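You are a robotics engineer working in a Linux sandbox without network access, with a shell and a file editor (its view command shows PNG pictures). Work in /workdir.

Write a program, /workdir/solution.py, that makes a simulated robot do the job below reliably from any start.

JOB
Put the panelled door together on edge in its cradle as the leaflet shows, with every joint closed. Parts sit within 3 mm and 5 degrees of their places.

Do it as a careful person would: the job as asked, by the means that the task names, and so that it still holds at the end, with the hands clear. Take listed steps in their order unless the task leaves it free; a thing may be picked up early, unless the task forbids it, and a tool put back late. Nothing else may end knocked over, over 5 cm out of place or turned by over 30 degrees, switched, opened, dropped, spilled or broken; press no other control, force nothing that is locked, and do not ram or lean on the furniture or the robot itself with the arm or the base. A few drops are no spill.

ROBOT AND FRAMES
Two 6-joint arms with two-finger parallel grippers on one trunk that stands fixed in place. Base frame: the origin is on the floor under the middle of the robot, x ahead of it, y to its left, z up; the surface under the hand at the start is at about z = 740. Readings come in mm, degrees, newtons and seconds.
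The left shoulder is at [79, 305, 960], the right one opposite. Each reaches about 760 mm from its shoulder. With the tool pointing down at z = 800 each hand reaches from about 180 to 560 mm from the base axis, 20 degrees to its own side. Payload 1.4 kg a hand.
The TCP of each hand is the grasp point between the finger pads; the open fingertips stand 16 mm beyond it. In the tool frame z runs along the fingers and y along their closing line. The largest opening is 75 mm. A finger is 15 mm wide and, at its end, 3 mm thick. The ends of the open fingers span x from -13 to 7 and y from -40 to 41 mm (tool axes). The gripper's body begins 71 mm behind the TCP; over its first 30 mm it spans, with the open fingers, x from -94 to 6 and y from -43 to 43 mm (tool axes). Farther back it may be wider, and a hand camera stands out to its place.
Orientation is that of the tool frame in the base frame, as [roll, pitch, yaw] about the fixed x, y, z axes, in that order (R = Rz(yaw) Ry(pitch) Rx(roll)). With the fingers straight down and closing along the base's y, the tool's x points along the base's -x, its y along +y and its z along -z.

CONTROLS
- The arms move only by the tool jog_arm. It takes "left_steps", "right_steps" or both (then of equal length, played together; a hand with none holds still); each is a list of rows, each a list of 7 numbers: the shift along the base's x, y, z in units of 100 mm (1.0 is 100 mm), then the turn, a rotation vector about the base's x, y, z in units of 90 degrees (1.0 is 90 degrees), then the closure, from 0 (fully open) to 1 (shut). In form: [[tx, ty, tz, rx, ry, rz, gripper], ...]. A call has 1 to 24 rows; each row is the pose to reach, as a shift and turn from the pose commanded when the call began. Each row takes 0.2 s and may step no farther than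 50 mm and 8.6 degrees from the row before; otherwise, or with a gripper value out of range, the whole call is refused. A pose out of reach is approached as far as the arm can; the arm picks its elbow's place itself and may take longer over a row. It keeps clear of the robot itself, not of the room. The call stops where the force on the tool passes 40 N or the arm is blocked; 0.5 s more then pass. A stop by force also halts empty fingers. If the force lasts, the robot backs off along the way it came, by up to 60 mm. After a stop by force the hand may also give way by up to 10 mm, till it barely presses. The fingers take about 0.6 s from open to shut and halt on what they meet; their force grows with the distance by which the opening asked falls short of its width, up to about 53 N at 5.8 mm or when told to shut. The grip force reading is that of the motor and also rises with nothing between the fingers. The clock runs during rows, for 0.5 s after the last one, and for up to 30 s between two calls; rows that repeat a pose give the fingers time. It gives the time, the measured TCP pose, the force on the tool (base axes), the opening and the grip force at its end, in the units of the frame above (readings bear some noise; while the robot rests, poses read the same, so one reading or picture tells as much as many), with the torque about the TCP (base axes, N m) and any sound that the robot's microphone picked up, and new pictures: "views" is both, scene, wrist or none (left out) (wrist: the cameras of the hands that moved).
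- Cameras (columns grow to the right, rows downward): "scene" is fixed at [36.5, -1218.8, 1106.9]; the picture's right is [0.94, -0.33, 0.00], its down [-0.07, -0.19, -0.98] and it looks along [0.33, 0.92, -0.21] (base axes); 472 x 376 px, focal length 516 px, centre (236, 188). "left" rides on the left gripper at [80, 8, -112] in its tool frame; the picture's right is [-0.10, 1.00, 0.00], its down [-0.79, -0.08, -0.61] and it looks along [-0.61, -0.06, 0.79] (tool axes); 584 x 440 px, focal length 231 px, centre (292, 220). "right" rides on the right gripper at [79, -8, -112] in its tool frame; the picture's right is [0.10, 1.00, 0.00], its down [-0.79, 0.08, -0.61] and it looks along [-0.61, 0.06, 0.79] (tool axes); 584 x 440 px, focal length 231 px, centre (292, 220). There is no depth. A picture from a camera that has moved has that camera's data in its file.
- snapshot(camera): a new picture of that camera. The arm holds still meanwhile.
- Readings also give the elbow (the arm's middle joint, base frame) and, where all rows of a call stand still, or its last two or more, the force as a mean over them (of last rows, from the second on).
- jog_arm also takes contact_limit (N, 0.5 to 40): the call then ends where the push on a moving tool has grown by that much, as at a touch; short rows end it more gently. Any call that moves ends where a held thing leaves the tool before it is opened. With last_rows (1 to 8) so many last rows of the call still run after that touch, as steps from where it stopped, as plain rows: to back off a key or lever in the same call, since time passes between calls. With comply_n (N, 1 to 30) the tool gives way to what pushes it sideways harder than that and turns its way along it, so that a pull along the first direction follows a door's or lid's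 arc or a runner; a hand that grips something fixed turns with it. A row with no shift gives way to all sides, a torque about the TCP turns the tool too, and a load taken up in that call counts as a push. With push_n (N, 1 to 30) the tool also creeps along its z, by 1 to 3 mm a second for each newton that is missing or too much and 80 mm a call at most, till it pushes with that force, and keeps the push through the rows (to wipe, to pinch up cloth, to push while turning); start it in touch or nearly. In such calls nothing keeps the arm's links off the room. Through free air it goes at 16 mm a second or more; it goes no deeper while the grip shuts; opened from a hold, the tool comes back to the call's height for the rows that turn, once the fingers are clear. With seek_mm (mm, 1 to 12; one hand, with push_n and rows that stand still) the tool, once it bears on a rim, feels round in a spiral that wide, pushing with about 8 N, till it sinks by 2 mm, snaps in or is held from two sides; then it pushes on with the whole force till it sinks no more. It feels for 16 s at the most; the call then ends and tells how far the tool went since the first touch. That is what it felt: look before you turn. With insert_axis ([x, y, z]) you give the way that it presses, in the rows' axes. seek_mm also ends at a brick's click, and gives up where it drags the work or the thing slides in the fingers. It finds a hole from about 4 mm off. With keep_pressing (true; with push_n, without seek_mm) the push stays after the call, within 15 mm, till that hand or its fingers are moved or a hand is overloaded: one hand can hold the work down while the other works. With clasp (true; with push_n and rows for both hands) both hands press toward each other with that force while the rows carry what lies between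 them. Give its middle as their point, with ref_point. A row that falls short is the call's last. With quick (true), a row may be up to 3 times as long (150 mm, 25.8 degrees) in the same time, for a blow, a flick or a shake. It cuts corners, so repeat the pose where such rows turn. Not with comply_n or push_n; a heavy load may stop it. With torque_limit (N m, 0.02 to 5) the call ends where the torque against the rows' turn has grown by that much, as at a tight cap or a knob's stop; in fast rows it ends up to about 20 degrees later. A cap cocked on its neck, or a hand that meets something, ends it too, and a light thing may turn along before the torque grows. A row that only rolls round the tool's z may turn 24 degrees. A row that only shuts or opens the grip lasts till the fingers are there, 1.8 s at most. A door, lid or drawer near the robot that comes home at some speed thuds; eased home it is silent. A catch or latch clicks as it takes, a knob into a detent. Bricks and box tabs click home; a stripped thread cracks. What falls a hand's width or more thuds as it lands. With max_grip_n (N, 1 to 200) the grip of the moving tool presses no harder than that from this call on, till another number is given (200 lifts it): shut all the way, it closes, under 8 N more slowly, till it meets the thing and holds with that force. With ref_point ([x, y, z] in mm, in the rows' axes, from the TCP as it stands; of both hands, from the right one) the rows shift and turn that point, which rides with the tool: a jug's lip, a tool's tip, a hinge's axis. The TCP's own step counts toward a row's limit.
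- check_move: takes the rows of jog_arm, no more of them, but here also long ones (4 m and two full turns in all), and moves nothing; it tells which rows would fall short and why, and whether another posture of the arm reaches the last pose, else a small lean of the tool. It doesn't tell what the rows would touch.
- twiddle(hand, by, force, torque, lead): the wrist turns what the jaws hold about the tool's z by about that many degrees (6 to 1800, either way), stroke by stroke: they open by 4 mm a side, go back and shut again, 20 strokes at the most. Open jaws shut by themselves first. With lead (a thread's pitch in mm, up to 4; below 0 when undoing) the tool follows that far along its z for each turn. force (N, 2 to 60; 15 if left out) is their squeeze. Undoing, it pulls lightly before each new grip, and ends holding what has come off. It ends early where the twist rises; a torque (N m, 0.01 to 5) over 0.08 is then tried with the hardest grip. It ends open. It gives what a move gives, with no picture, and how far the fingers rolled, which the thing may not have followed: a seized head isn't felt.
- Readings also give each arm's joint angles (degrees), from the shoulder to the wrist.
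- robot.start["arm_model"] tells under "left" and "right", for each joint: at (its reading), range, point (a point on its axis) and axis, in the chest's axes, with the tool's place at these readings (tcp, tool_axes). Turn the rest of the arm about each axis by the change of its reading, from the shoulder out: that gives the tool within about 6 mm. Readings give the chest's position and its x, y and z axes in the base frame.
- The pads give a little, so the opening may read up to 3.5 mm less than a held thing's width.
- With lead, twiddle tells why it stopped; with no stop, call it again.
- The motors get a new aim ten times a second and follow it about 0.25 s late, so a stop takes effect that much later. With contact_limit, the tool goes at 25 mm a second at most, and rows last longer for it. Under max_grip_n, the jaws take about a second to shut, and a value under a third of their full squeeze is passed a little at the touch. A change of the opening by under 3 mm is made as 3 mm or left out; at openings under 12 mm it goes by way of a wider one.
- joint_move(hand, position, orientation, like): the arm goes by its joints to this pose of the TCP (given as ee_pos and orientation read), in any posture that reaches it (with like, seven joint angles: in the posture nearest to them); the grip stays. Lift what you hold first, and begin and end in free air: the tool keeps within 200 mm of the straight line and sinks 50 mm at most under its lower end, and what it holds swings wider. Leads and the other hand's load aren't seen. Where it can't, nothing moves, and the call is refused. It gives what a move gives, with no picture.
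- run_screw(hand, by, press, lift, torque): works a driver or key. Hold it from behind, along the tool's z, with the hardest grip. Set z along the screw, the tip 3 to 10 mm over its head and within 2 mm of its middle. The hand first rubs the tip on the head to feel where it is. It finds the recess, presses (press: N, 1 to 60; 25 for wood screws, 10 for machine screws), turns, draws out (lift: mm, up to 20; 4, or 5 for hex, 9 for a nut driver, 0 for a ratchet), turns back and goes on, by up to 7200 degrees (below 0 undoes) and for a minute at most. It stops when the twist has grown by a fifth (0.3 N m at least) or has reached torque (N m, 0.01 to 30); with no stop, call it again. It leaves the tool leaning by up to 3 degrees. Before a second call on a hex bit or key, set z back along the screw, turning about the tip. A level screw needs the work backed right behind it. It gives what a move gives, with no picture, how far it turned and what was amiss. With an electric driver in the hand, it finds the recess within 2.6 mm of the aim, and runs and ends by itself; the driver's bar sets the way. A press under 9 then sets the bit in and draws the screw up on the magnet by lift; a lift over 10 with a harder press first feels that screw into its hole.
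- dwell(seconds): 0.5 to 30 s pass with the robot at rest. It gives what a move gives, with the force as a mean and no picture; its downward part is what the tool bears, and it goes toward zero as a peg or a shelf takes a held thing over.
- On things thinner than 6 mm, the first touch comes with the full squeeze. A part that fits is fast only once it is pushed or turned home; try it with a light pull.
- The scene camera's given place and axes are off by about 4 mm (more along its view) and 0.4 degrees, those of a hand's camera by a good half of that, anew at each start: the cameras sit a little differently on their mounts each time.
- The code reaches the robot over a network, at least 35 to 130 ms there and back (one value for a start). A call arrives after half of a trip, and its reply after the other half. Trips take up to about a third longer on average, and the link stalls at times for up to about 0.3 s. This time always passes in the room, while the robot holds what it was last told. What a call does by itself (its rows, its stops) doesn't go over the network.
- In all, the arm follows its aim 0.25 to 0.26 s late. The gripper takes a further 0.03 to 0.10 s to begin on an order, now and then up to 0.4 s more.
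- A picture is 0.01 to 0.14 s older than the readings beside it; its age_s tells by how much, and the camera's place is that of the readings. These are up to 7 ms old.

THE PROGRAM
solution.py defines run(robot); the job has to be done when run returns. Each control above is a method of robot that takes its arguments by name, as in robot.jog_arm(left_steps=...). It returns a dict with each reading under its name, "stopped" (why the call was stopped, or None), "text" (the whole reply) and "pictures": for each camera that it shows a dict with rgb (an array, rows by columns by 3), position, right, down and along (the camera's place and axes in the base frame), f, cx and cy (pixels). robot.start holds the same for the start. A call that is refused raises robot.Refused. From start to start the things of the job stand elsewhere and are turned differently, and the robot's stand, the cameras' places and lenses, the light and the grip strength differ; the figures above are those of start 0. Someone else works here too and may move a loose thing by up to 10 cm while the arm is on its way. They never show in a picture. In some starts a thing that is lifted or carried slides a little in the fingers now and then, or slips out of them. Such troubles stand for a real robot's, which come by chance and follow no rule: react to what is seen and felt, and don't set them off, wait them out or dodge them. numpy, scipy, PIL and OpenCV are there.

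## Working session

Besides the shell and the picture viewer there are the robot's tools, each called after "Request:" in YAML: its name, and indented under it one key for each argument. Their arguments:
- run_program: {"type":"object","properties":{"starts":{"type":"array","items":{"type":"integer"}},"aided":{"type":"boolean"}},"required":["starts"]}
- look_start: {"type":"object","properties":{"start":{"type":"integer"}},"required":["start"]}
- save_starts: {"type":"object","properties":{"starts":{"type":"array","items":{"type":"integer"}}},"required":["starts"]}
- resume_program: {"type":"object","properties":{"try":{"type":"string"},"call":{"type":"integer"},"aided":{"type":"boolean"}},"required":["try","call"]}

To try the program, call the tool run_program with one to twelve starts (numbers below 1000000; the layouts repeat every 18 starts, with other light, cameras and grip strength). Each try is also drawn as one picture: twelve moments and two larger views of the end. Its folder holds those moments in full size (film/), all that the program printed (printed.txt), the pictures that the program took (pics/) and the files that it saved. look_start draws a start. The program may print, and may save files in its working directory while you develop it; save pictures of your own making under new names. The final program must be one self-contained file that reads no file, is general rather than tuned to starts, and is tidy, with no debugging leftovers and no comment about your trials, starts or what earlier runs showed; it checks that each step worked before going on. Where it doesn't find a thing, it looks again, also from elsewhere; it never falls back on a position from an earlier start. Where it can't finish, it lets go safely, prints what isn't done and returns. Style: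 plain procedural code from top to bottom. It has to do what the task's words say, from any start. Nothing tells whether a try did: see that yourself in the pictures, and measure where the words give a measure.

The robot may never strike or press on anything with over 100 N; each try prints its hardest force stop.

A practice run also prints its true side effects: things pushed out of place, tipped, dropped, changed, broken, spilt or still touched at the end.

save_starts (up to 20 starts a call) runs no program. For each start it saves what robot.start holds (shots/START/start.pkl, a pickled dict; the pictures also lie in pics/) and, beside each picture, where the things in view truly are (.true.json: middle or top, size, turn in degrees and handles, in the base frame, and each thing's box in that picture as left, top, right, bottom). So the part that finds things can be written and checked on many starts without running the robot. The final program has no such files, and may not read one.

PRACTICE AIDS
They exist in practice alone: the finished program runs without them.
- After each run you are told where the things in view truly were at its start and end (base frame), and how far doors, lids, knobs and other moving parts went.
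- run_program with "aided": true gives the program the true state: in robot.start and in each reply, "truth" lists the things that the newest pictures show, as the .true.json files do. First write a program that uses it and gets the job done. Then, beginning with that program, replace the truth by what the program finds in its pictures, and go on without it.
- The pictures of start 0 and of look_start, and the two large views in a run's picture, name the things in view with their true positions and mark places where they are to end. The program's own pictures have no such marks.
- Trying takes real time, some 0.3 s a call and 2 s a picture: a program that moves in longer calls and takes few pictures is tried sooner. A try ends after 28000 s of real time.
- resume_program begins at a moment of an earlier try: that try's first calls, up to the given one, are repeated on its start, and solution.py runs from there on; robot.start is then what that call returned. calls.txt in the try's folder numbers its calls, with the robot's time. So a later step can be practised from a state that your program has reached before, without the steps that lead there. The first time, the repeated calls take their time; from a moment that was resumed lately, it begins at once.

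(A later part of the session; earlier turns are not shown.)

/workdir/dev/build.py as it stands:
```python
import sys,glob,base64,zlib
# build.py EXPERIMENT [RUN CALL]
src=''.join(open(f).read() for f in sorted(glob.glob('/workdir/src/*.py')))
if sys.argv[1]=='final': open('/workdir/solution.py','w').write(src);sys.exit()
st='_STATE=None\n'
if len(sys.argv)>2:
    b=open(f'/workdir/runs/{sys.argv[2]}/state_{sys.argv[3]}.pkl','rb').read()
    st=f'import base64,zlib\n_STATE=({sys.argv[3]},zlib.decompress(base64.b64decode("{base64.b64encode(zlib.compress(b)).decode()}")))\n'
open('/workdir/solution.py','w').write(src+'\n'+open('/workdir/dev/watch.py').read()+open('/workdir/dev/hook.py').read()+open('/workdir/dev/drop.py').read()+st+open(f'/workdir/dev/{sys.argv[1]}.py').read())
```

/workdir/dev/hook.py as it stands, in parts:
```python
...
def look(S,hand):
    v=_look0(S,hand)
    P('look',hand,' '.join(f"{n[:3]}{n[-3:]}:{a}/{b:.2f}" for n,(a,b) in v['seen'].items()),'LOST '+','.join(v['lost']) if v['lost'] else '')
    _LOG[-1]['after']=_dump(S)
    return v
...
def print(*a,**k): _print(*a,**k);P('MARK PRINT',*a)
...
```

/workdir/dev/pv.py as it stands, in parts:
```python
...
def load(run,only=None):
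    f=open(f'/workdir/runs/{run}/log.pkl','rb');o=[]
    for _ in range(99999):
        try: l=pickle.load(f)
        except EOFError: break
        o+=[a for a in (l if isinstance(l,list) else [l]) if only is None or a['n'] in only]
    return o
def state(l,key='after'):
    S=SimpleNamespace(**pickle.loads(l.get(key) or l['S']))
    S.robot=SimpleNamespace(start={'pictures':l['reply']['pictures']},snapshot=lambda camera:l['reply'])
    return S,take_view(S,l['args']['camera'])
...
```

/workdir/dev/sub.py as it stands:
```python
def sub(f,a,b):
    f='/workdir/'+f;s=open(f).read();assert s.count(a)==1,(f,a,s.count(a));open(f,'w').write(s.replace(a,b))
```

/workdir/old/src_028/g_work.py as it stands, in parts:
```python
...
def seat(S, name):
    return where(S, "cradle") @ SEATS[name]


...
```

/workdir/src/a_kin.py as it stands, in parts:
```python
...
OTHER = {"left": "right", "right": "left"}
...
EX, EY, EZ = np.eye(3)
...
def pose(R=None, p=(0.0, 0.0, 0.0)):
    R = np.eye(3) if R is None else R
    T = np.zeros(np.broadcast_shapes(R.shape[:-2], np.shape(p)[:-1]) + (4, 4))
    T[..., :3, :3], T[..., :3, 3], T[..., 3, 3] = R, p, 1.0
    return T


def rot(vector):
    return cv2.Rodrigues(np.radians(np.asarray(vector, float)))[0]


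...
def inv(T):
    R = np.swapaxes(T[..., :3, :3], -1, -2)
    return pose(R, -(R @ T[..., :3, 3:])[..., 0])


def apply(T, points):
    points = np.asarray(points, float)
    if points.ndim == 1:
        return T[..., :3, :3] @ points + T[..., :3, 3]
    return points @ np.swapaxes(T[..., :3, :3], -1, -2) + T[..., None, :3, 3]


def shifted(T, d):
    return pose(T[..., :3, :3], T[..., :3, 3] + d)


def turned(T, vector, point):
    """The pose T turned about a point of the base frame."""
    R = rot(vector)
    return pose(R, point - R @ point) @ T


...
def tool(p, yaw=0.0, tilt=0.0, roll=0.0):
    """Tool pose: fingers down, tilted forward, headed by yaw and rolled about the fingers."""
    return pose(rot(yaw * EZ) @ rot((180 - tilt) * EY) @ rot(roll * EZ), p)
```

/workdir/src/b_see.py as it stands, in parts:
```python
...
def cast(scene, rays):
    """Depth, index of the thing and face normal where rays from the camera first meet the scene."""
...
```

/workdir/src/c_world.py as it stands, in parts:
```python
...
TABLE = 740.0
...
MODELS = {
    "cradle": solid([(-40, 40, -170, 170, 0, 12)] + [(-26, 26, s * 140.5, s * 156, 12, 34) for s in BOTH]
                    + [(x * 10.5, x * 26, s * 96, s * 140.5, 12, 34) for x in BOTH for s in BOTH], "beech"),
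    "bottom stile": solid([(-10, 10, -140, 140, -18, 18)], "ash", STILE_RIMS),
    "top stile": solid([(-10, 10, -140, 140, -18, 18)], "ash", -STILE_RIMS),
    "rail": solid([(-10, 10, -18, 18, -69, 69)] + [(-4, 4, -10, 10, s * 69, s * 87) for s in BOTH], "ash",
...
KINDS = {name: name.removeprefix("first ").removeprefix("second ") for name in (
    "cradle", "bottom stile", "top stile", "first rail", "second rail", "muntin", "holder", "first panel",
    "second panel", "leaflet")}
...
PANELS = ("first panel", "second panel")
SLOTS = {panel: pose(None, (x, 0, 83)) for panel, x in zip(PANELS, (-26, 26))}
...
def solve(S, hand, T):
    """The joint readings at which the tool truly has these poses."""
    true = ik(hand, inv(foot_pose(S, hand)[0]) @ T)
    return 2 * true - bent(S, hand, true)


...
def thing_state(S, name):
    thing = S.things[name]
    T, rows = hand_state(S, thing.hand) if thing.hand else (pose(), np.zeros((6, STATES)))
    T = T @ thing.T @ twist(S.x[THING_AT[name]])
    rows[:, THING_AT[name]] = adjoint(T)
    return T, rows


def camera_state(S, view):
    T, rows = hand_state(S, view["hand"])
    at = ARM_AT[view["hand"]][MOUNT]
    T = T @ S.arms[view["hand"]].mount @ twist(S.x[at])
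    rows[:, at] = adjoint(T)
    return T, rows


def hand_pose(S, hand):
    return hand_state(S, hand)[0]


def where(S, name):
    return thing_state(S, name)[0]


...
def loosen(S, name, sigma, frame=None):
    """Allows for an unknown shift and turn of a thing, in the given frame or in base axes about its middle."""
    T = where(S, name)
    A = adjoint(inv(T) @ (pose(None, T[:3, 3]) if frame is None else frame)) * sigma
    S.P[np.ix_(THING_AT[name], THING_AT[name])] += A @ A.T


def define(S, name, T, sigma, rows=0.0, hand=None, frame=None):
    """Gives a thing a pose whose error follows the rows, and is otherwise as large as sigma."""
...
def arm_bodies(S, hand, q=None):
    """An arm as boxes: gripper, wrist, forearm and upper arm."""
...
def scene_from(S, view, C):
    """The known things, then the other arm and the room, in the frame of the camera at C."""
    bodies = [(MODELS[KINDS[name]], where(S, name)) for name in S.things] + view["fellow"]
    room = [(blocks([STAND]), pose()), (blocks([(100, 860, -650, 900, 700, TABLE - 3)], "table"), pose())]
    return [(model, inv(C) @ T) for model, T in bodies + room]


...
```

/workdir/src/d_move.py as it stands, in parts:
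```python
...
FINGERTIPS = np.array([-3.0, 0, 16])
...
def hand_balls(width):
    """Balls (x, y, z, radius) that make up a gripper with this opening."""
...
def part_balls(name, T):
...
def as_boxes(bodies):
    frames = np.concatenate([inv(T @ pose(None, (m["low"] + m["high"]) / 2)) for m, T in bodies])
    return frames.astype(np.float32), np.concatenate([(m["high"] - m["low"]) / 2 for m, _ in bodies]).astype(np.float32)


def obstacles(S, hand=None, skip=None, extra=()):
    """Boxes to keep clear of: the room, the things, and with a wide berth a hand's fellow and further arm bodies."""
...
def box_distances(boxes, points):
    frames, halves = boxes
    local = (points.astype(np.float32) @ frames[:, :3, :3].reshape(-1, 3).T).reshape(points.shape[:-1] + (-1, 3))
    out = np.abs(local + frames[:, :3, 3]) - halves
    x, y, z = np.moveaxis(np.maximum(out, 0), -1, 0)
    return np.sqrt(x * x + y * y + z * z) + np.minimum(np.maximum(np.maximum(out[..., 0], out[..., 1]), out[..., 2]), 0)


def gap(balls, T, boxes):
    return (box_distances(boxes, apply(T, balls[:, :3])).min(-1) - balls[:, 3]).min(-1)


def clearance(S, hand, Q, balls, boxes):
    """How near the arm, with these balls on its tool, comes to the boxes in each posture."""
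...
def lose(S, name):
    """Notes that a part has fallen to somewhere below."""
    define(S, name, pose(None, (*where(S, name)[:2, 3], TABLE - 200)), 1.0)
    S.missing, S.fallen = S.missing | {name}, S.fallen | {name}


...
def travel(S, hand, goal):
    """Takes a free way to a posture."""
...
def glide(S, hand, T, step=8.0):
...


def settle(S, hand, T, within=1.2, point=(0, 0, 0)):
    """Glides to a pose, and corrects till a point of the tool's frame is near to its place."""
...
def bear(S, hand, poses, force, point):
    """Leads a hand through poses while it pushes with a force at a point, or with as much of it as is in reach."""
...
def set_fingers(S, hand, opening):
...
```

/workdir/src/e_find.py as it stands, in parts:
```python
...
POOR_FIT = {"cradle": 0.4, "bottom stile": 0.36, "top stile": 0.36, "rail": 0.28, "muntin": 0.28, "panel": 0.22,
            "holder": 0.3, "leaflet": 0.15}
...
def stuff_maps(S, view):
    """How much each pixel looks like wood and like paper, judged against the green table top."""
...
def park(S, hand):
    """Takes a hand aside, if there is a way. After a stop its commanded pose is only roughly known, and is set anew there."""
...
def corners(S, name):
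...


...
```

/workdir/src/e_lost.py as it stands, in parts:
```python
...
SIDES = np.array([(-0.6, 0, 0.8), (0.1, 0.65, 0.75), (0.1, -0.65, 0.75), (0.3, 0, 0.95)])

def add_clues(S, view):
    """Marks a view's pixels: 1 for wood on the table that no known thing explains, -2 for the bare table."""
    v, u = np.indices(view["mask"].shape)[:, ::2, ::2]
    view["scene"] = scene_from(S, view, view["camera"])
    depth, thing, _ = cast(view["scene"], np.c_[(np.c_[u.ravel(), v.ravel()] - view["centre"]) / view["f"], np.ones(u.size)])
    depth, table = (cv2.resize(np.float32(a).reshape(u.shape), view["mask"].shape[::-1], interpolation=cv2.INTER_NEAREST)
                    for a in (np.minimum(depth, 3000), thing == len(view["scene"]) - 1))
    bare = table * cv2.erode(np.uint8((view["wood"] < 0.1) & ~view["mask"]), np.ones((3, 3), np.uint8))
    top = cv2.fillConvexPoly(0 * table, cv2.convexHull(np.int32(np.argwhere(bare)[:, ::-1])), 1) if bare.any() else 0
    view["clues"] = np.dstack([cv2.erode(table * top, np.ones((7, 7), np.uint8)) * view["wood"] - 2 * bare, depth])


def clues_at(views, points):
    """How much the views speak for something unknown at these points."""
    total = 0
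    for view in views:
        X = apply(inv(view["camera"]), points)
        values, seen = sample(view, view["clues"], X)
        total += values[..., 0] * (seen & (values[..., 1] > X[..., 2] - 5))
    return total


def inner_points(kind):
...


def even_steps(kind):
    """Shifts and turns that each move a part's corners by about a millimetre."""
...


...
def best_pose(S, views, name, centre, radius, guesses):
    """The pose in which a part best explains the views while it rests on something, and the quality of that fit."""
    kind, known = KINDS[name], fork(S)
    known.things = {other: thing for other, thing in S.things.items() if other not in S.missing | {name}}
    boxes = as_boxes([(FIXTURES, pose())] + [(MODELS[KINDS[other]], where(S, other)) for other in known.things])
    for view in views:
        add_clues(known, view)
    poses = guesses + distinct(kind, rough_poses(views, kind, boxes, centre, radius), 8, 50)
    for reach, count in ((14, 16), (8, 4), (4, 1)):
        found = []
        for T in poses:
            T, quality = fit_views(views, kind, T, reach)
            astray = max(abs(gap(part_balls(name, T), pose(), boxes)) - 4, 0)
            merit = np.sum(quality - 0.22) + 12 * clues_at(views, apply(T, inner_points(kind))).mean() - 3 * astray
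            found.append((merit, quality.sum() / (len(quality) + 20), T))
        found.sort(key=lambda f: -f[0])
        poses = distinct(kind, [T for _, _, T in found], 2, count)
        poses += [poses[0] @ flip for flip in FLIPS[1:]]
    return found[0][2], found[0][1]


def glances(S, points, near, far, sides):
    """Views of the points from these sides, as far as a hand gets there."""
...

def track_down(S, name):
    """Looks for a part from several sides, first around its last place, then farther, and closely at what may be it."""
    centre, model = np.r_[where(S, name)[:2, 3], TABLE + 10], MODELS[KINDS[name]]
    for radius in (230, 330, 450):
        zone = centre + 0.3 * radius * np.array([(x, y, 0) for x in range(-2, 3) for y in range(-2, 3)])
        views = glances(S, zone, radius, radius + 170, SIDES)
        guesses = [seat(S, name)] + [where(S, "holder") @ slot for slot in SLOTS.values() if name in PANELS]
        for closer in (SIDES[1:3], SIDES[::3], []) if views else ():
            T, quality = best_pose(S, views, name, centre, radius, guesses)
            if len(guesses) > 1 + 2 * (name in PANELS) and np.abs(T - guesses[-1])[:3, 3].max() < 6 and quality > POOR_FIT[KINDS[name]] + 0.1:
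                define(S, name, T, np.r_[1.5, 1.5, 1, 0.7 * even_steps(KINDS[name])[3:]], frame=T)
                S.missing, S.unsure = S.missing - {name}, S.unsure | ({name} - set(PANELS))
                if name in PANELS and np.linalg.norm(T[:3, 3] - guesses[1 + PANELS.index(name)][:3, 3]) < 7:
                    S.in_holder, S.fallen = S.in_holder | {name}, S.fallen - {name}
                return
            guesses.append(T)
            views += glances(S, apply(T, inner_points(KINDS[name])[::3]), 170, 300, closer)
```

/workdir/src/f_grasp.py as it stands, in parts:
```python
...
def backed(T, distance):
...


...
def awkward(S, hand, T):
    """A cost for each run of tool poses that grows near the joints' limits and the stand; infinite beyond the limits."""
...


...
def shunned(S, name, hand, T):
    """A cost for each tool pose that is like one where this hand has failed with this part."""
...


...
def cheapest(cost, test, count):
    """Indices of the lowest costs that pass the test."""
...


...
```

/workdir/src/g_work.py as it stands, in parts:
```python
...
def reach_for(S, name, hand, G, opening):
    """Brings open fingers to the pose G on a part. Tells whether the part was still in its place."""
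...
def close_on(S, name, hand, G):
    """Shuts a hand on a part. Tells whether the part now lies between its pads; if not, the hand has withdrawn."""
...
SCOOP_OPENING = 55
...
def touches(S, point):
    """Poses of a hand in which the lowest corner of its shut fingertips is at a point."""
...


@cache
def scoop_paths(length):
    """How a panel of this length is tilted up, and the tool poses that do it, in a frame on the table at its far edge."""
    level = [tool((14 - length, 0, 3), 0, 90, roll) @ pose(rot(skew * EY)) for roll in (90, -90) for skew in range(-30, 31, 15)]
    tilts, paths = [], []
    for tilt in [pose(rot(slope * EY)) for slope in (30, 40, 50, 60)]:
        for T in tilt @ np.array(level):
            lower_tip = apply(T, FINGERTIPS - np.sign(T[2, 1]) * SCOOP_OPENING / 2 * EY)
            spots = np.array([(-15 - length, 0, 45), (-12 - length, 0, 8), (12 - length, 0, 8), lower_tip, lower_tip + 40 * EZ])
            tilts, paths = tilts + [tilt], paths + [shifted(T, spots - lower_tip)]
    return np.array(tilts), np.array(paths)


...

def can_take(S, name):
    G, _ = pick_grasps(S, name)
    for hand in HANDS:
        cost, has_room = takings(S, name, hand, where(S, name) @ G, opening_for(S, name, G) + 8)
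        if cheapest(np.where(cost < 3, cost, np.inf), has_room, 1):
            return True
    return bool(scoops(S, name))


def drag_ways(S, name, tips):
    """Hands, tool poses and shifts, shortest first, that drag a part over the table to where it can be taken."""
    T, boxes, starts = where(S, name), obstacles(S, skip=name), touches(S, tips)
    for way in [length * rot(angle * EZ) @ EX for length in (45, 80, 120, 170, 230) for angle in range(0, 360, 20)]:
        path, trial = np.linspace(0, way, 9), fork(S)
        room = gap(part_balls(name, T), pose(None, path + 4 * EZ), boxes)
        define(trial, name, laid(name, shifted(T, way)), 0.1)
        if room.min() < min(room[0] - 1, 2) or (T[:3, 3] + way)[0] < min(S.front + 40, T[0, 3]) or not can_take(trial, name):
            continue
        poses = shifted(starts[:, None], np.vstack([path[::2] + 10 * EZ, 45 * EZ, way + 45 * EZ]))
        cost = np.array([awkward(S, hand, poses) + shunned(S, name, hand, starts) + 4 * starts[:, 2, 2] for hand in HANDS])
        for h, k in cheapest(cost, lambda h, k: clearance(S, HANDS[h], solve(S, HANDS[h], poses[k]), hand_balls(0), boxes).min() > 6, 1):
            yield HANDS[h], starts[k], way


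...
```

```bash
cd /workdir; python3 dev/pv.py 041_start4 78,82,105 3 0.9; cp dev/s.png dev/s1.png; python3 dev/pv.py 041_start0 72,238,281 3 0.9; python3 -c "
import cv2,numpy as np
cv2.imwrite('dev/s.png',np.vstack([cv2.imread('dev/s1.png'),cv2.imread('dev/s.png')]))"; grep -E 'best' runs/041_start0/out.txt | cut -c1-100 | head -24
```

```text
[69] best first panel 4 [495. -88. 791.] [ 0.73 -0.64 -0.25] q0.30
[74] best first panel 6 [495. -89. 790.] [ 0.71 -0.66 -0.24] q0.23
[78] best first panel 8 [495. -89. 790.] [-0.71  0.66 -0.24] q0.18
[87] best first panel 4 [495. -80. 799.] [-0.6  -0.71  0.37] q0.24
[92] best first panel 6 [495. -83. 800.] [ 0.62 -0.69 -0.37] q0.25
[96] best first panel 8 [495. -82. 802.] [0.61 0.7  0.36] q0.22
[106] best first panel 4 [ 580. -355.  822.] [ 0. -0. -1.] q0.60
[111] best first panel 6 [491. -89. 792.] [-0.77 -0.52  0.36] q0.26
[117] best first panel 8 [ 581. -355.  821.] [ 0. -0.  1.] q0.53
[125] best first panel 4 [495. -79. 788.] [0.68 0.72 0.1 ] q0.18
[129] best first panel 6 [482. -97. 773.] [-0.97  0.06 -0.23] q0.47
[135] best first panel 8 [483. -97. 774.] [ 0.97 -0.09 -0.23] q0.42
[171] best first panel 4 [528. -92. 772.] [-0.9  -0.04  0.44] q0.17
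[177] best first panel 6 [550. -68. 764.] [ 1.   -0.07  0.06] q0.26
[182] best first panel 8 [547. -69. 770.] [-0.98 -0.04  0.2 ] q0.48
[191] best first panel 4 [558. -54. 770.] [-0.99 -0.1  -0.13] q0.34
[196] best first panel 6 [556. -54. 774.] [ 0.98 -0.04 -0.19] q0.34
[214] best bottom stile 4 [588.  17. 758.] [-0.  0.  1.] q0.68
[218] best bottom stile 6 [588.  16. 758.] [0. 0. 1.] q0.58
[227] best first panel 4 [542. -69. 765.] [-0.96  0.24  0.13] q0.23
[231] best first panel 6 [546. -68. 771.] [0.98 0.04 0.19] q0.44
[235] best first panel 8 [546. -68. 771.] [-0.98  0.04 -0.19] q0.42
[270] best first panel 4 [527. -70. 774.] [ 0.92  0.12 -0.37] q0.20
[276] best first panel 6 [534. -57. 763.] [-0.95 -0.24  0.2 ] q0.14
```

View /workdir/dev/s.png

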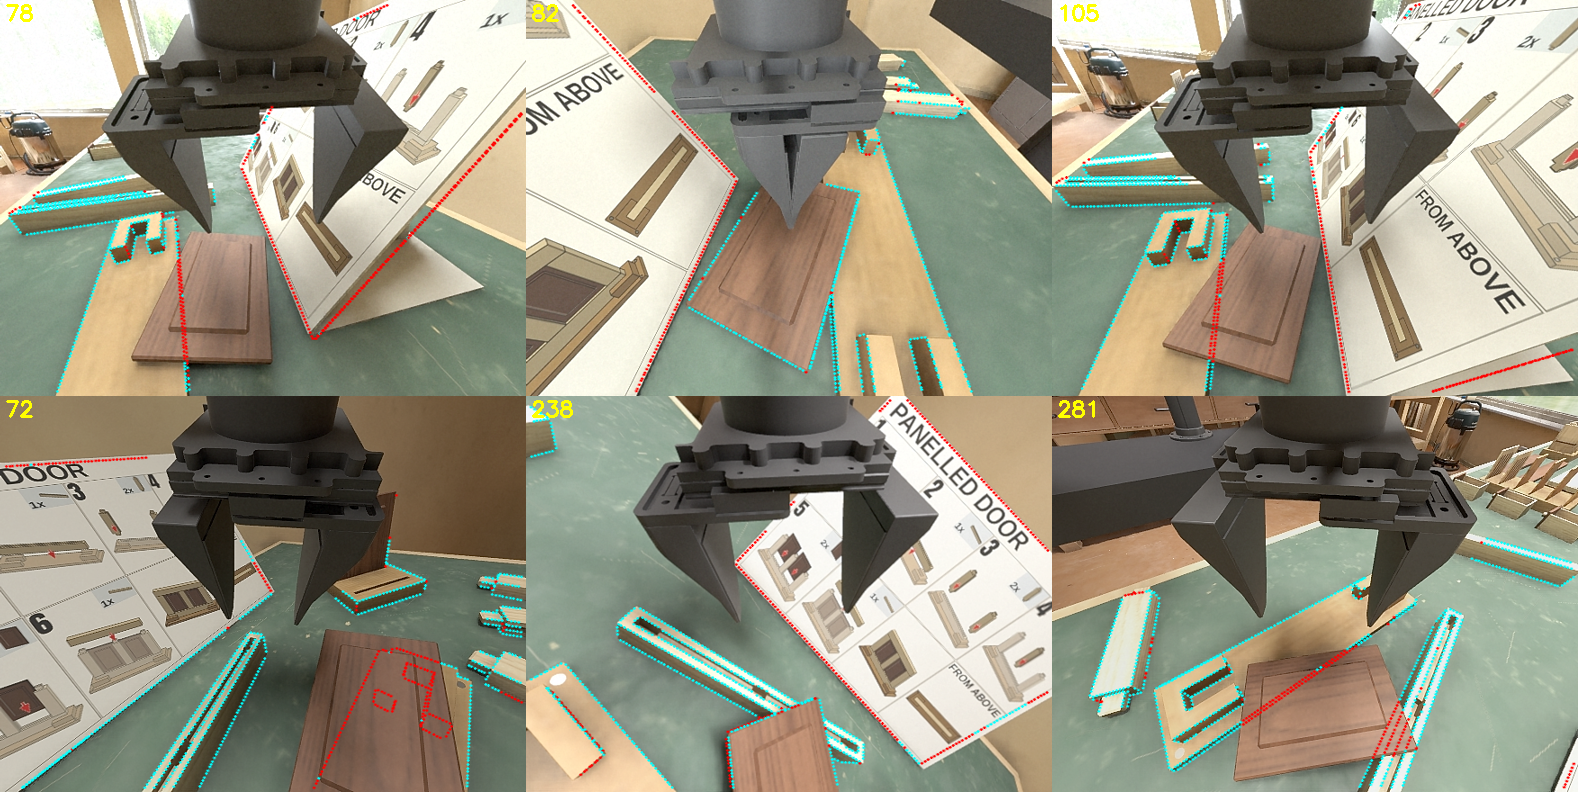

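```bash
cd /workdir; cat > dev/t63.py <<'E'
exec(open('/workdir/dev/pv.py').read().split("if __name__")[0])
import glob
ims=[]
for run in ['040_start%d'%s for s in range(120,132)]:
    o=[l for l in open(f'/workdir/runs/{run}/out.txt') if '] look' in l and 'cradle' in l]
    n=int(o[-1].split(']')[0][1:]);l=load(run,[n])[0];S,v=state(l);v['camera']=camera_state(S,v)[0];v.update(stuff_maps(S,v))
    rgb=cv2.GaussianBlur(v['rgb'],(0,0),1.2)+3;r,g,b=np.log(rgb).transpose(2,0,1)
    vv,u=np.indices(r.shape)[:,::2,::2];sc=scene_from(S,v,v['camera'])
    d,t,_=cast(sc,np.c_[(np.c_[u.ravel(),vv.ravel()]-v['centre'])/v['f'],np.ones(u.size)])
    st=np.array([m['stuff'] for m,_ in sc]+[''])[t].reshape(u.shape);ok=~v['mask'][::2,::2]
    out=run
    for k in ('ash','beech','walnut','table'):
        m=cv2.erode(np.uint8((st==k)&ok),np.ones((3,3)))>0
        if m.sum()>20:
            a=(r-g)[::2,::2][m];c=(g-b)[::2,::2][m];e=a-0.4*c
            out+=' %s %.2f,%.2f e%.2f/%.2f/%.2f'%(k[:3],np.median(a),np.median(c),*np.percentile(e,[10,50,90]))
    print(out)
E
python3 dev/t63.py
```

```text
040_start120 ash 0.17,0.34 e0.02/0.03/0.05 bee 0.25,0.43 e0.04/0.07/0.09 wal 0.39,0.40 e0.22/0.23/0.25 tab -0.15,0.19 e-0.25/-0.23/0.03
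040_start121 ash 0.25,0.47 e0.01/0.06/0.09 bee 0.25,0.46 e-0.00/0.08/0.09 wal 0.45,0.62 e0.17/0.20/0.23 tab -0.10,0.19 e-0.23/-0.18/-0.14
040_start122 ash 0.24,0.38 e0.05/0.08/0.11 bee 0.25,0.34 e0.06/0.12/0.13 wal 0.43,0.46 e0.22/0.24/0.27 tab -0.14,0.12 e-0.21/-0.19/-0.17
040_start123 ash 0.19,0.35 e0.03/0.05/0.07 bee 0.29,0.48 e0.04/0.10/0.11 wal 0.40,0.41 e0.22/0.24/0.28 tab -0.12,0.21 e-0.22/-0.20/-0.16
040_start124 ash 0.18,0.40 e-0.01/0.02/0.05 bee 0.15,0.32 e-0.03/0.02/0.03 wal 0.39,0.50 e0.16/0.19/0.23 tab -0.27,0.09 e-0.32/-0.30/-0.00
040_start125 ash 0.20,0.36 e0.03/0.06/0.08 bee 0.26,0.39 e0.08/0.10/0.12 wal 0.43,0.47 e0.21/0.23/0.26 tab -0.12,0.21 e-0.22/-0.20/0.07
040_start126 ash 0.24,0.39 e0.03/0.08/0.10 bee 0.25,0.39 e0.00/0.09/0.12 wal 0.44,0.49 e0.22/0.25/0.31 tab -0.16,0.14 e-0.23/-0.21/-0.19
040_start127 ash 0.10,0.25 e-0.01/0.00/0.01 bee 0.18,0.30 e0.04/0.05/0.07 wal 0.31,0.31 e0.17/0.19/0.20 tab -0.22,0.10 e-0.28/-0.26/0.00
040_start128 ash 0.15,0.27 e-0.00/0.04/0.07 bee 0.21,0.35 e0.01/0.07/0.09 wal 0.35,0.34 e0.18/0.22/0.27 tab -0.21,0.09 e-0.26/-0.24/-0.21
040_start129 ash 0.17,0.26 e0.04/0.06/0.07 bee 0.27,0.41 e0.07/0.11/0.12 wal 0.39,0.32 e0.25/0.26/0.31 tab -0.16,0.14 e-0.23/-0.21/-0.19
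040_start130 ash 0.19,0.35 e0.01/0.05/0.07 bee 0.25,0.40 e0.04/0.09/0.11 wal 0.41,0.45 e0.21/0.23/0.29 tab -0.15,0.17 e-0.24/-0.22/-0.19
040_start131 ash 0.23,0.43 e0.01/0.05/0.09 bee 0.26,0.42 e0.06/0.09/0.10 wal 0.43,0.52 e0.19/0.22/0.26 tab -0.10,0.10 e-0.24/-0.14/-0.08
```

```bash
cd /workdir; python3 - <<'E'
exec(open('dev/sub.py').read())
s=open('src/e_lost.py').read()
a=s.index('def add_clues');b=s.index('def clues_at')
s=s[:a]+'''def add_clues(S, view, name):
    """Marks a view's pixels: 1 where it shows the part's wood and no known thing explains that, -2 where it doesn't."""
    v, u = np.indices(view["mask"].shape)[:, ::2, ::2]
    view["scene"] = scene_from(S, view, view["camera"])
    depth, thing, _ = cast(view["scene"], np.c_[(np.c_[u.ravel(), v.ravel()] - view["centre"]) / view["f"], np.ones(u.size)])
    stuff = np.array([model["stuff"] for model, _ in view["scene"]] + [""])[thing]
    depth, table, pale = (cv2.resize(np.float32(a).reshape(u.shape), view["mask"].shape[::-1], interpolation=cv2.INTER_NEAREST)
                          for a in (np.minimum(depth, 3000), stuff == "table", np.isin(stuff, ("ash", "beech"))))

    def core(region, size):
        return cv2.erode(np.float32(region * ~view["mask"]), np.ones((size, size), np.uint8))

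    bare = table * core(view["wood"] < 0.1, 3)
    top = cv2.fillConvexPoly(0 * table, cv2.convexHull(np.int32(np.argwhere(bare)[:, ::-1])), 1) if bare.any() else 0
    clues = core(table * top, 7) * view["wood"] - 2 * bare
    if name in PANELS and core(pale, 3).sum() > 200:
        brown = np.log(cv2.GaussianBlur(view["rgb"], (0, 0), 1.2) + 3) @ (1, -1.4, 0.4)
        brown -= np.percentile(brown[core(pale, 3) > 0], 25)
        clues += pale * (brown > 0.12) - 2 * pale * core(brown < 0.08, 3)
    view["clues"] = np.dstack([clues, depth]).astype(np.float32)


'''+s[b:]
a=s.index('def track_down')
s=s[:a]+'''def track_down(S, name):
    """Looks for a part from several sides, first around its last place, then farther, and closely at what may be it."""
    centre, kind = np.r_[where(S, name)[:2, 3], TABLE + 10], KINDS[name]
    for radius in (230, 330, 450):
        zone = centre + 0.3 * radius * np.array([(x, y, 0) for x in range(-2, 3) for y in range(-2, 3)])
        views, found = glances(S, zone, radius, radius + 170, SIDES), []
        homes = [seat(S, name)] + [where(S, "holder") @ SLOTS[name]] if name in PANELS else [seat(S, name)]
        for closer in (SIDES[1:3], SIDES[::3], []) if views else ():
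            T, quality = best_pose(S, views, name, centre, radius, homes + found)
            if found and np.linalg.norm((T - found[-1])[:3, 3]) < 8 and quality > POOR_FIT[kind] + 0.1:
                define(S, name, T, np.r_[1.5, 1.5, 1, 0.7 * even_steps(kind)[3:]], frame=T)
                S.missing, S.unsure = S.missing - {name}, S.unsure | ({name} - set(PANELS))
                if name in PANELS and np.linalg.norm((T - homes[1])[:3, 3]) < 7:
                    S.in_holder, S.fallen = S.in_holder | {name}, S.fallen - {name}
                return
            found.append(T)
            views += glances(S, apply(T, inner_points(kind)[::3]), 170, 300, closer)
'''
s=s.replace('add_clues(known, view)','add_clues(known, view, name)')
s=s.replace('''            astray = max(abs(gap(part_balls(name, T), pose(), boxes)) - 4, 0)
''','''            astray = max(abs(gap(part_balls(name, T), pose(), boxes)) - 4, 0) + 99 * (box_distances(boxes, T[:3, 3]).min() < 1)
''')
s=s.replace('''homes = [seat(S, name)] + [where(S, "holder") @ SLOTS[name]] if name in PANELS else [seat(S, name)]''','''homes = [seat(S, name)] + ([where(S, "holder") @ SLOTS[name]] if name in PANELS else [])''')
open('src/e_lost.py','w').write(s)

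s=open('src/g_work.py').read()
a=s.index('@cache\ndef scoop_paths');b=s.index('def can_take')
s=s[:a]+'''def scoop_paths(length, slope):
    """Turns that raise a panel from this slope, and tool poses that do it, in a level frame at its far edge."""
    level = [tool((14 - length, 0, 3), 0, 90, roll) @ pose(rot(skew * EY)) for roll in (90, -90) for skew in range(-30, 31, 15)]
    x, _, z = rot(slope * EY) @ (-length, 0, 0)
    low, turns, paths = max(z - 10, 5.5), [], []
    for end in np.maximum((30, 40, 50, 60), slope + 10):
        for T in pose(rot(end * EY)) @ np.array(level):
            lower_tip = apply(T, FINGERTIPS - np.sign(T[2, 1]) * SCOOP_OPENING / 2 * EY)
            spots = np.array([(x - 15, 0, low + 37), (x - 12, 0, low), (x + 12, 0, low), lower_tip, lower_tip + 40 * EZ])
            turns.append(pose(rot((end - slope) * EY)))
            paths.append(shifted(T, spots - lower_tip))
    return np.array(turns), np.array(paths)


def scoops(S, name):
    """Ways to take a panel that lies about flat: one hand presses on its far tongue, the other gets under the near one."""
    T, boxes, found = where(S, name), obstacles(S, skip=name), []
    wide, shut, normal = hand_balls(SCOOP_OPENING), hand_balls(0), T[:3, 0] * np.sign(T[2, 0])
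    for edge in (50 * EY, -50 * EY, 75 * EZ, -75 * EZ) if name in PANELS else ():
        length, way = 2 * np.abs(edge).sum(), T[:3, :3] @ np.sign(edge)
        along, slope = np.cross(normal, way), -np.degrees(np.arcsin(way[2]))
        if abs(along[2]) > 0.2 or not -3 < slope < 50:
            continue
        F = pose(rot(-slope * along) @ np.array([way, along, normal]).T, apply(T, edge) - 3 * normal)
        turns, paths = (F @ poses for poses in scoop_paths(length, slope))
        raised, presses = turns @ inv(F) @ T, touches(S, apply(T, edge) + 3 * normal - 6 * way)
        presses = presses[presses[:, :3, 2] @ way < -0.2]
        presses = np.stack([presses, backed(presses, 45)], 1)
        for hand, helper in OTHER.items():
            skew, steepness = np.abs(paths[:, 0, :3, 2] @ along), -paths[:, 0, 2, 2]
            cost = awkward(S, hand, paths) + shunned(S, name, hand, paths[:, 3]) + 3 * skew + 3 * steepness
            help_cost = awkward(S, helper, presses) + shunned(S, name, helper, presses[:, 0]) + 3 * presses[:, 0, 2, 2]
            for k, in cheapest(cost, lambda k: np.all(clearance(S, hand, solve(S, hand, paths[k]), wide, boxes) > (10, 0, 0, 5, 5)), 3):
                Q = solve(S, hand, paths[k, 1:4])
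                scooper, panel = as_boxes(arm_bodies(S, hand, Q[0]) + arm_bodies(S, hand, Q[2])), as_boxes([(MODELS["panel"], raised[k])])

                def has_room(j):
                    R = solve(S, helper, presses[j])
                    return (gap(shut[shut[:, 2] < 0], presses[j, 0], panel) > 3 and clearance(S, helper, R, shut, boxes).min() > 1
                            and clearance(S, helper, R, shut, scooper).min() > 20
                            and clearance(S, hand, Q, wide, as_boxes(arm_bodies(S, helper, R[0]))).min() > 20)

                found += [(cost[k] + help_cost[j], hand, *(inv(T) @ P for P in (paths[k], presses[j, 0], F, raised[k])))
                          for j, in cheapest(help_cost, has_room, 1)]
    return found


def scoop(S, name):
    """Takes a panel that lies about flat. Tells whether there was a way to try."""
    options = scoops(S, name)
    if not options:
        return False
    _, hand, path, touch, edge, raised = min(options, key=lambda option: option[0])
    helper, T = OTHER[hand], where(S, name)
    S.failures += [(name, hand, T @ path[3]), (name, helper, T @ touch)]
    park(S, helper)
    set_fingers(S, hand, SCOOP_OPENING)
    travel(S, hand, solve(S, hand, T @ path[0]))
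    look(S, hand)
    if name in S.missing or not reach_for(S, name, helper, backed(touch, 5), 0):
        return True
    T = where(S, name)
    path, touch, pivot, raised = (T @ P for P in (path, touch, edge @ pose(None, -18 * EX), raised))
    bear(S, helper, [touch] * 4, -10 * EZ, apply(touch, FINGERTIPS))
    tipped = turned(T, 7 * pivot[:3, 1] * (corners(S, name)[:, 2].max() < TABLE + 20), pivot[:3, 3])
    define(S, name, tipped, (2, 2, 0.3, 0.3, 3, 1), thing_state(S, name)[1], frame=pivot)
    look(S, hand)
    if (where(S, name) @ inv(edge))[2, 3] < np.inf and np.ptp(corners(S, name)[:, 2]) > 15:
        settle(S, hand, path[1], 1.5)
        glide(S, hand, path[2], 4)
        glide(S, hand, path[3], 5)
        settle(S, hand, path[3], 4)
        define(S, name, raised, 1.0)
        close_on(S, name, hand, inv(raised) @ path[3])
    bear(S, helper, [hand_pose(S, helper)], 2 * EZ, apply(touch, FINGERTIPS))
    glide(S, helper, backed(hand_pose(S, helper), 50))
    set_fingers(S, helper, 45)
    if S.arms[hand].holds:
        glide(S, hand, shifted(hand_pose(S, hand), 40 * EZ))
        loosen(S, name, (3, 0.1, 4, 0.3, 4, 0.3), hand_pose(S, hand))
        look(S, helper)
    else:
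        lose(S, name)
    park(S, helper)
    return True


'''+s[b:]
s=s.replace('(where(S, name) @ inv(edge))[2, 3] < np.inf and ','')
open('src/g_work.py','w').write(s)
sub('src/g_work.py','''        if room.min() < min(room[0] - 1, 2) or (T[:3, 3] + way)[0] < min(S.front + 40, T[0, 3]) or not can_take(trial, name):
            continue
''','''        if (room.min() < min(room[0] - 1, 2) or gap(part_balls(name, where(trial, name)), pose(None, 8 * EZ), boxes) < 6
                or (T[:3, 3] + way)[0] < min(S.front + 40, T[0, 3]) or not can_take(trial, name)):
            continue
''')
E
cat > dev/ex20.py <<'E'
_G.drops={n:2 for n in PANELS}
E
python3 dev/build.py ex20; sed -n '/^def can_take/,/^def fetch/p' src/g_work.py
```

```text
def can_take(S, name):
    G, _ = pick_grasps(S, name)
    for hand in HANDS:
        cost, has_room = takings(S, name, hand, where(S, name) @ G, opening_for(S, name, G) + 8)
        if cheapest(np.where(cost < 3, cost, np.inf), has_room, 1):
            return True
    return bool(scoops(S, name))


def drag_ways(S, name, tips):
    """Hands, tool poses and shifts, shortest first, that drag a part over the table to where it can be taken."""
    T, boxes, starts = where(S, name), obstacles(S, skip=name), touches(S, tips)
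    for way in [length * rot(angle * EZ) @ EX for length in (45, 80, 120, 170, 230) for angle in range(0, 360, 20)]:
        path, trial = np.linspace(0, way, 9), fork(S)
        room = gap(part_balls(name, T), pose(None, path + 4 * EZ), boxes)
        define(trial, name, laid(name, shifted(T, way)), 0.1)
        if (room.min() < min(room[0] - 1, 2) or gap(part_balls(name, where(trial, name)), pose(None, 8 * EZ), boxes) < 6
                or (T[:3, 3] + way)[0] < min(S.front + 40, T[0, 3]) or not can_take(trial, name)):
            continue
        poses = shifted(starts[:, None], np.vstack([path[::2] + 10 * EZ, 45 * EZ, way + 45 * EZ]))
        cost = np.array([awkward(S, hand, poses) + shunned(S, name, hand, starts) + 4 * starts[:, 2, 2] for hand in HANDS])
        for h, k in cheapest(cost, lambda h, k: clearance(S, HANDS[h], solve(S, HANDS[h], poses[k]), hand_balls(0), boxes).min() > 6, 1):
            yield HANDS[h], starts[k], way


def drag(S, name):
    """Drags a fallen part to a better place, with the shut fingertips pressed on its top. Tells whether there is one."""
    T = where(S, name)
    tips = T[:3, 3] + EZ * min(MODELS[KINDS[name]]["high"][-1 if name in PANELS else 0] / (np.abs(T[2, :3]) + 1e-6))
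    for hand, start, way in drag_ways(S, name, tips):
        S.failures.append((name, hand, start))
        park(S, OTHER[hand])
        set_fingers(S, hand, 0)
        travel(S, hand, solve(S, hand, shifted(start, 45 * EZ)))
        look(S, hand)
        start = shifted(start, (where(S, name) - T)[:3, 3])
        settle(S, hand, shifted(start, 12 * EZ), 2)
        path = np.linspace(0, way, int(np.linalg.norm(way) / 20) + 2)
        for k, shift in enumerate(path):
            force = -5 * EZ + 3 * way / np.linalg.norm(way) * (k > 0)
            bear(S, hand, line(hand_pose(S, hand), shifted(start, shift), 8), force, apply(hand_pose(S, hand), FINGERTIPS))
        define(S, name, shifted(T, way), 1.0)
        lose(S, name)
        bear(S, hand, [hand_pose(S, hand)], 2 * EZ, tips + way)
        glide(S, hand, shifted(hand_pose(S, hand), 70 * EZ))
        set_fingers(S, hand, 75)
        return True
    return False


def fetch(S, name):
```

Request:
run_program:
  starts: [0,2,4,13]
  aided: true

```text
start 0: the program ran to its end; ended at 1257 s after 1020 calls; force stops 0; side effects: door panel b was dropped, not set down; door panel a was dropped, not set down; picture: runs/042_start0/film.png
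truly, at the start (base frame, mm): ash stile middle [597.0, 9.0, 758.0], turned -73.0 degrees; ash stile middle [494.0, 339.0, 758.0], turned 25.0 degrees; ash rail middle [347.0, -213.0, 750.0], turned -106.0 degrees; ash rail middle [339.0, -420.0, 750.0], turned -97.0 degrees; ash muntin middle [338.0, -339.0, 750.0], turned -79.0 degrees; walnut panel middle [544.0, -334.0, 823.0], turned -123.0 degrees; walnut panel middle [588.0, -363.0, 823.0], turned -123.0 degrees; model drawer middle [326.0, 595.0, 760.0], turned -87.0 degrees; model drawer middle [439.0, 595.0, 760.0], turned -90.0 degrees; model drawer middle [552.0, 595.0, 760.0], turned -93.0 degrees; striped model door middle [331.0, 725.0, 793.0], turned -90.0 degrees; striped model door middle [369.0, 725.0, 793.0], turned -90.0 degrees; panel holder middle [566.0, -348.0, 752.0], turned -123.0 degrees; narrow model backboard middle [411.0, 725.0, 793.0], turned -90.0 degrees; narrow model backboard middle [449.0, 725.0, 793.0], turned -90.0 degrees; back holder middle [430.0, 725.0, 753.0], turned -90.0 degrees
truly, at the end (base frame, mm): ash stile middle [470.0, -30.0, 770.0], turned -90.0 degrees; ash stile middle [494.0, 339.0, 758.0], turned 25.0 degrees; ash rail middle [470.0, 92.0, 857.0], turned -90.0 degrees; ash rail middle [470.0, -152.0, 857.0], turned 90.0 degrees; ash muntin middle [470.0, -30.0, 857.0], turned -90.0 degrees; walnut panel middle [470.0, 31.0, 856.0], turned -90.0 degrees; walnut panel middle [597.0, -110.0, 746.0], turned 38.0 degrees; model drawer middle [326.0, 595.0, 760.0], turned -87.0 degrees; striped model door middle [331.0, 725.0, 793.0], turned -90.0 degrees; model drawer middle [439.0, 595.0, 760.0], turned -90.0 degrees; striped model door middle [369.0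, 725.0, 793.0], turned -90.0 degrees; narrow model backboard middle [411.0, 725.0, 793.0], turned -90.0 degrees; narrow model backboard middle [449.0, 725.0, 793.0], turned -90.0 degrees; back holder middle [430.0, 725.0, 753.0], turned -90.0 degrees; wide model backboard middle [487.0, 725.0, 793.0], turned -90.0 degrees; model drawer middle [552.0, 595.0, 760.0], turned -93.0 degrees
Trying again: the first panel has slipped out of the right hand.
Trying again: the first panel has slipped out of the left hand.
Trying again: the second panel has slipped out of the right hand.
Trying again: no hand can bring the second panel to its place.
Trying again: no hand can bring the second panel to its place.
Trying again: no hand can bring the second panel to its place.
Trying again: no hand can bring the second panel to its place.
Trying again: no hand can bring the second panel to its place.
Not in place: second panel, top stile.

start 2: the program ran to its end; ended at 1667 s after 1406 calls; force stops 0; side effects: none; picture: runs/042_start2/film.png
truly, at the start (base frame, mm): ash stile middle [341.0, 245.0, 758.0], turned -127.0 degrees; ash stile middle [406.0, 425.0, 758.0], turned 3.0 degrees; ash rail middle [366.0, -121.0, 750.0], turned -99.0 degrees; ash rail middle [354.0, -349.0, 750.0], turned -91.0 degrees; ash muntin middle [393.0, -265.0, 750.0], turned -85.0 degrees; walnut panel middle [539.0, -269.0, 823.0], turned -107.0 degrees; walnut panel middle [589.0, -284.0, 823.0], turned -107.0 degrees; panel holder middle [564.0, -277.0, 752.0], turned -107.0 degrees
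truly, at the end (base frame, mm): ash stile middle [470.0, 70.0, 770.0], turned 90.0 degrees; ash stile middle [470.0, 71.0, 944.0], turned -90.0 degrees; ash rail middle [470.0, 192.0, 857.0], turned -90.0 degrees; ash rail middle [470.0, -52.0, 857.0], turned 90.0 degrees; ash muntin middle [470.0, 70.0, 857.0], turned 90.0 degrees; walnut panel middle [470.0, 130.0, 856.0], turned -90.0 degrees; walnut panel middle [470.0, 10.0, 856.0], turned -90.0 degrees; model drawer middle [326.0, 695.0, 760.0], turned -87.0 degrees; model drawer middle [439.0, 695.0, 760.0], turned -90.0 degrees
Trying again: the first panel has slipped out of the right hand.
Trying again: the first panel has slipped out of the right hand.
Trying again: the second panel has slipped out of the right hand.
The door is together.

start 4: the program ran to its end; ended at 857 s after 610 calls; force stops 0; side effects: none; picture: runs/042_start4/film.png
truly, at the start (base frame, mm): ash stile middle [388.0, 395.0, 758.0], turned -7.0 degrees; ash stile middle [391.0, 483.0, 758.0], turned 8.0 degrees; ash rail middle [302.0, -63.0, 750.0], turned -94.0 degrees; ash rail middle [348.0, -222.0, 750.0], turned -75.0 degrees; ash muntin middle [360.0, -124.0, 750.0], turned -93.0 degrees; walnut panel middle [516.0, -107.0, 823.0], turned -118.0 degrees; walnut panel middle [561.0, -132.0, 823.0], turned -118.0 degrees
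truly, at the end (base frame, mm): ash stile middle [420.0, 170.0, 770.0], turned -90.0 degrees; ash stile middle [391.0, 483.0, 758.0], turned 8.0 degrees; ash rail middle [420.0, 49.0, 857.0], turned 90.0 degrees; ash rail middle [420.0, 292.0, 857.0], turned -90.0 degrees; ash muntin middle [420.0, 170.0, 857.0], turned 90.0 degrees; walnut panel middle [553.0, -99.0, 843.0], turned -113.0 degrees; model drawer middle [276.0, 795.0, 760.0], turned -87.0 degrees; model drawer middle [389.0, 795.0, 760.0], turned -90.0 degrees
Trying again: the first panel has slipped out of the right hand.
Trying again: no hand can bring the first panel to its place.
Trying again: no hand can bring the first panel to its place.
Trying again: no hand can bring the first panel to its place.
Trying again: no hand can bring the first panel to its place.
Trying again: no hand can bring the first panel to its place.
Trying again: no hand can bring the first panel to its place.
Trying again: no hand can bring the first panel to its place.
Not in place: first panel, second panel, top stile.

start 13: the program ran to its end; ended at 833 s after 577 calls; force stops 0; side effects: none; picture: runs/042_start13/film.png
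truly, at the start (base frame, mm): ash stile middle [306.0, 219.0, 758.0], turned -165.0 degrees; ash stile middle [354.0, 339.0, 758.0], turned -3.0 degrees; ash rail middle [267.0, -245.0, 750.0], turned -100.0 degrees; ash rail middle [258.0, -442.0, 750.0], turned -78.0 degrees; ash muntin middle [275.0, -330.0, 750.0], turned -90.0 degrees; walnut panel middle [425.0, -317.0, 823.0], turned -76.0 degrees; walnut panel middle [476.0, -305.0, 823.0], turned -76.0 degrees; panel holder middle [450.0, -311.0, 752.0], turned -76.0 degrees; leaflet middle [667.0, 31.0, 873.0], turned -94.0 degrees
truly, at the end (base frame, mm): ash stile middle [354.0, 339.0, 758.0], turned -3.0 degrees; ash rail middle [370.0, 93.0, 857.0], turned -90.0 degrees; walnut panel middle [430.0, -408.0, 764.0], turned 65.0 degrees; walnut panel middle [476.0, -305.0, 823.0], turned -76.0 degrees; model drawer middle [226.0, 595.0, 760.0], turned -87.0 degrees; model drawer middle [339.0, 595.0, 760.0], turned -90.0 degrees; striped model door middle [231.0, 725.0, 793.0], turned -90.0 degrees; striped model door middle [269.0, 725.0, 793.0], turned -90.0 degrees; narrow model backboard middle [311.0, 725.0, 793.0], turned -90.0 degrees; narrow model backboard middle [349.0, 725.0, 793.0], turned -90.0 degrees; wide model backboard middle [387.0, 725.0, 793.0], turned -90.0 degrees; model drawer middle [452.0, 596.0, 760.0], turned -93.0 degrees; back holder middle [330.0, 725.0, 753.0], turned -90.0 degrees; panel holder middle [451.0, -311.0, 752.0], turned -76.0 degrees; wide model backboard middle [425.0, 725.0, 793.0], turned -90.0 degrees
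Trying again: there is no free way for the right hand.
Trying again: there is no free way for the right hand.
Trying again: the first panel has slipped out of the right hand.
Trying again: the first panel has slipped out of the right hand.
Trying again: no hand can bring the first panel to its place.
Trying again: no hand can bring the first panel to its place.
Trying again: no hand can bring the first panel to its place.
Trying again: no hand can bring the first panel to its place.
Not in place: first panel, second panel, top stile.
```

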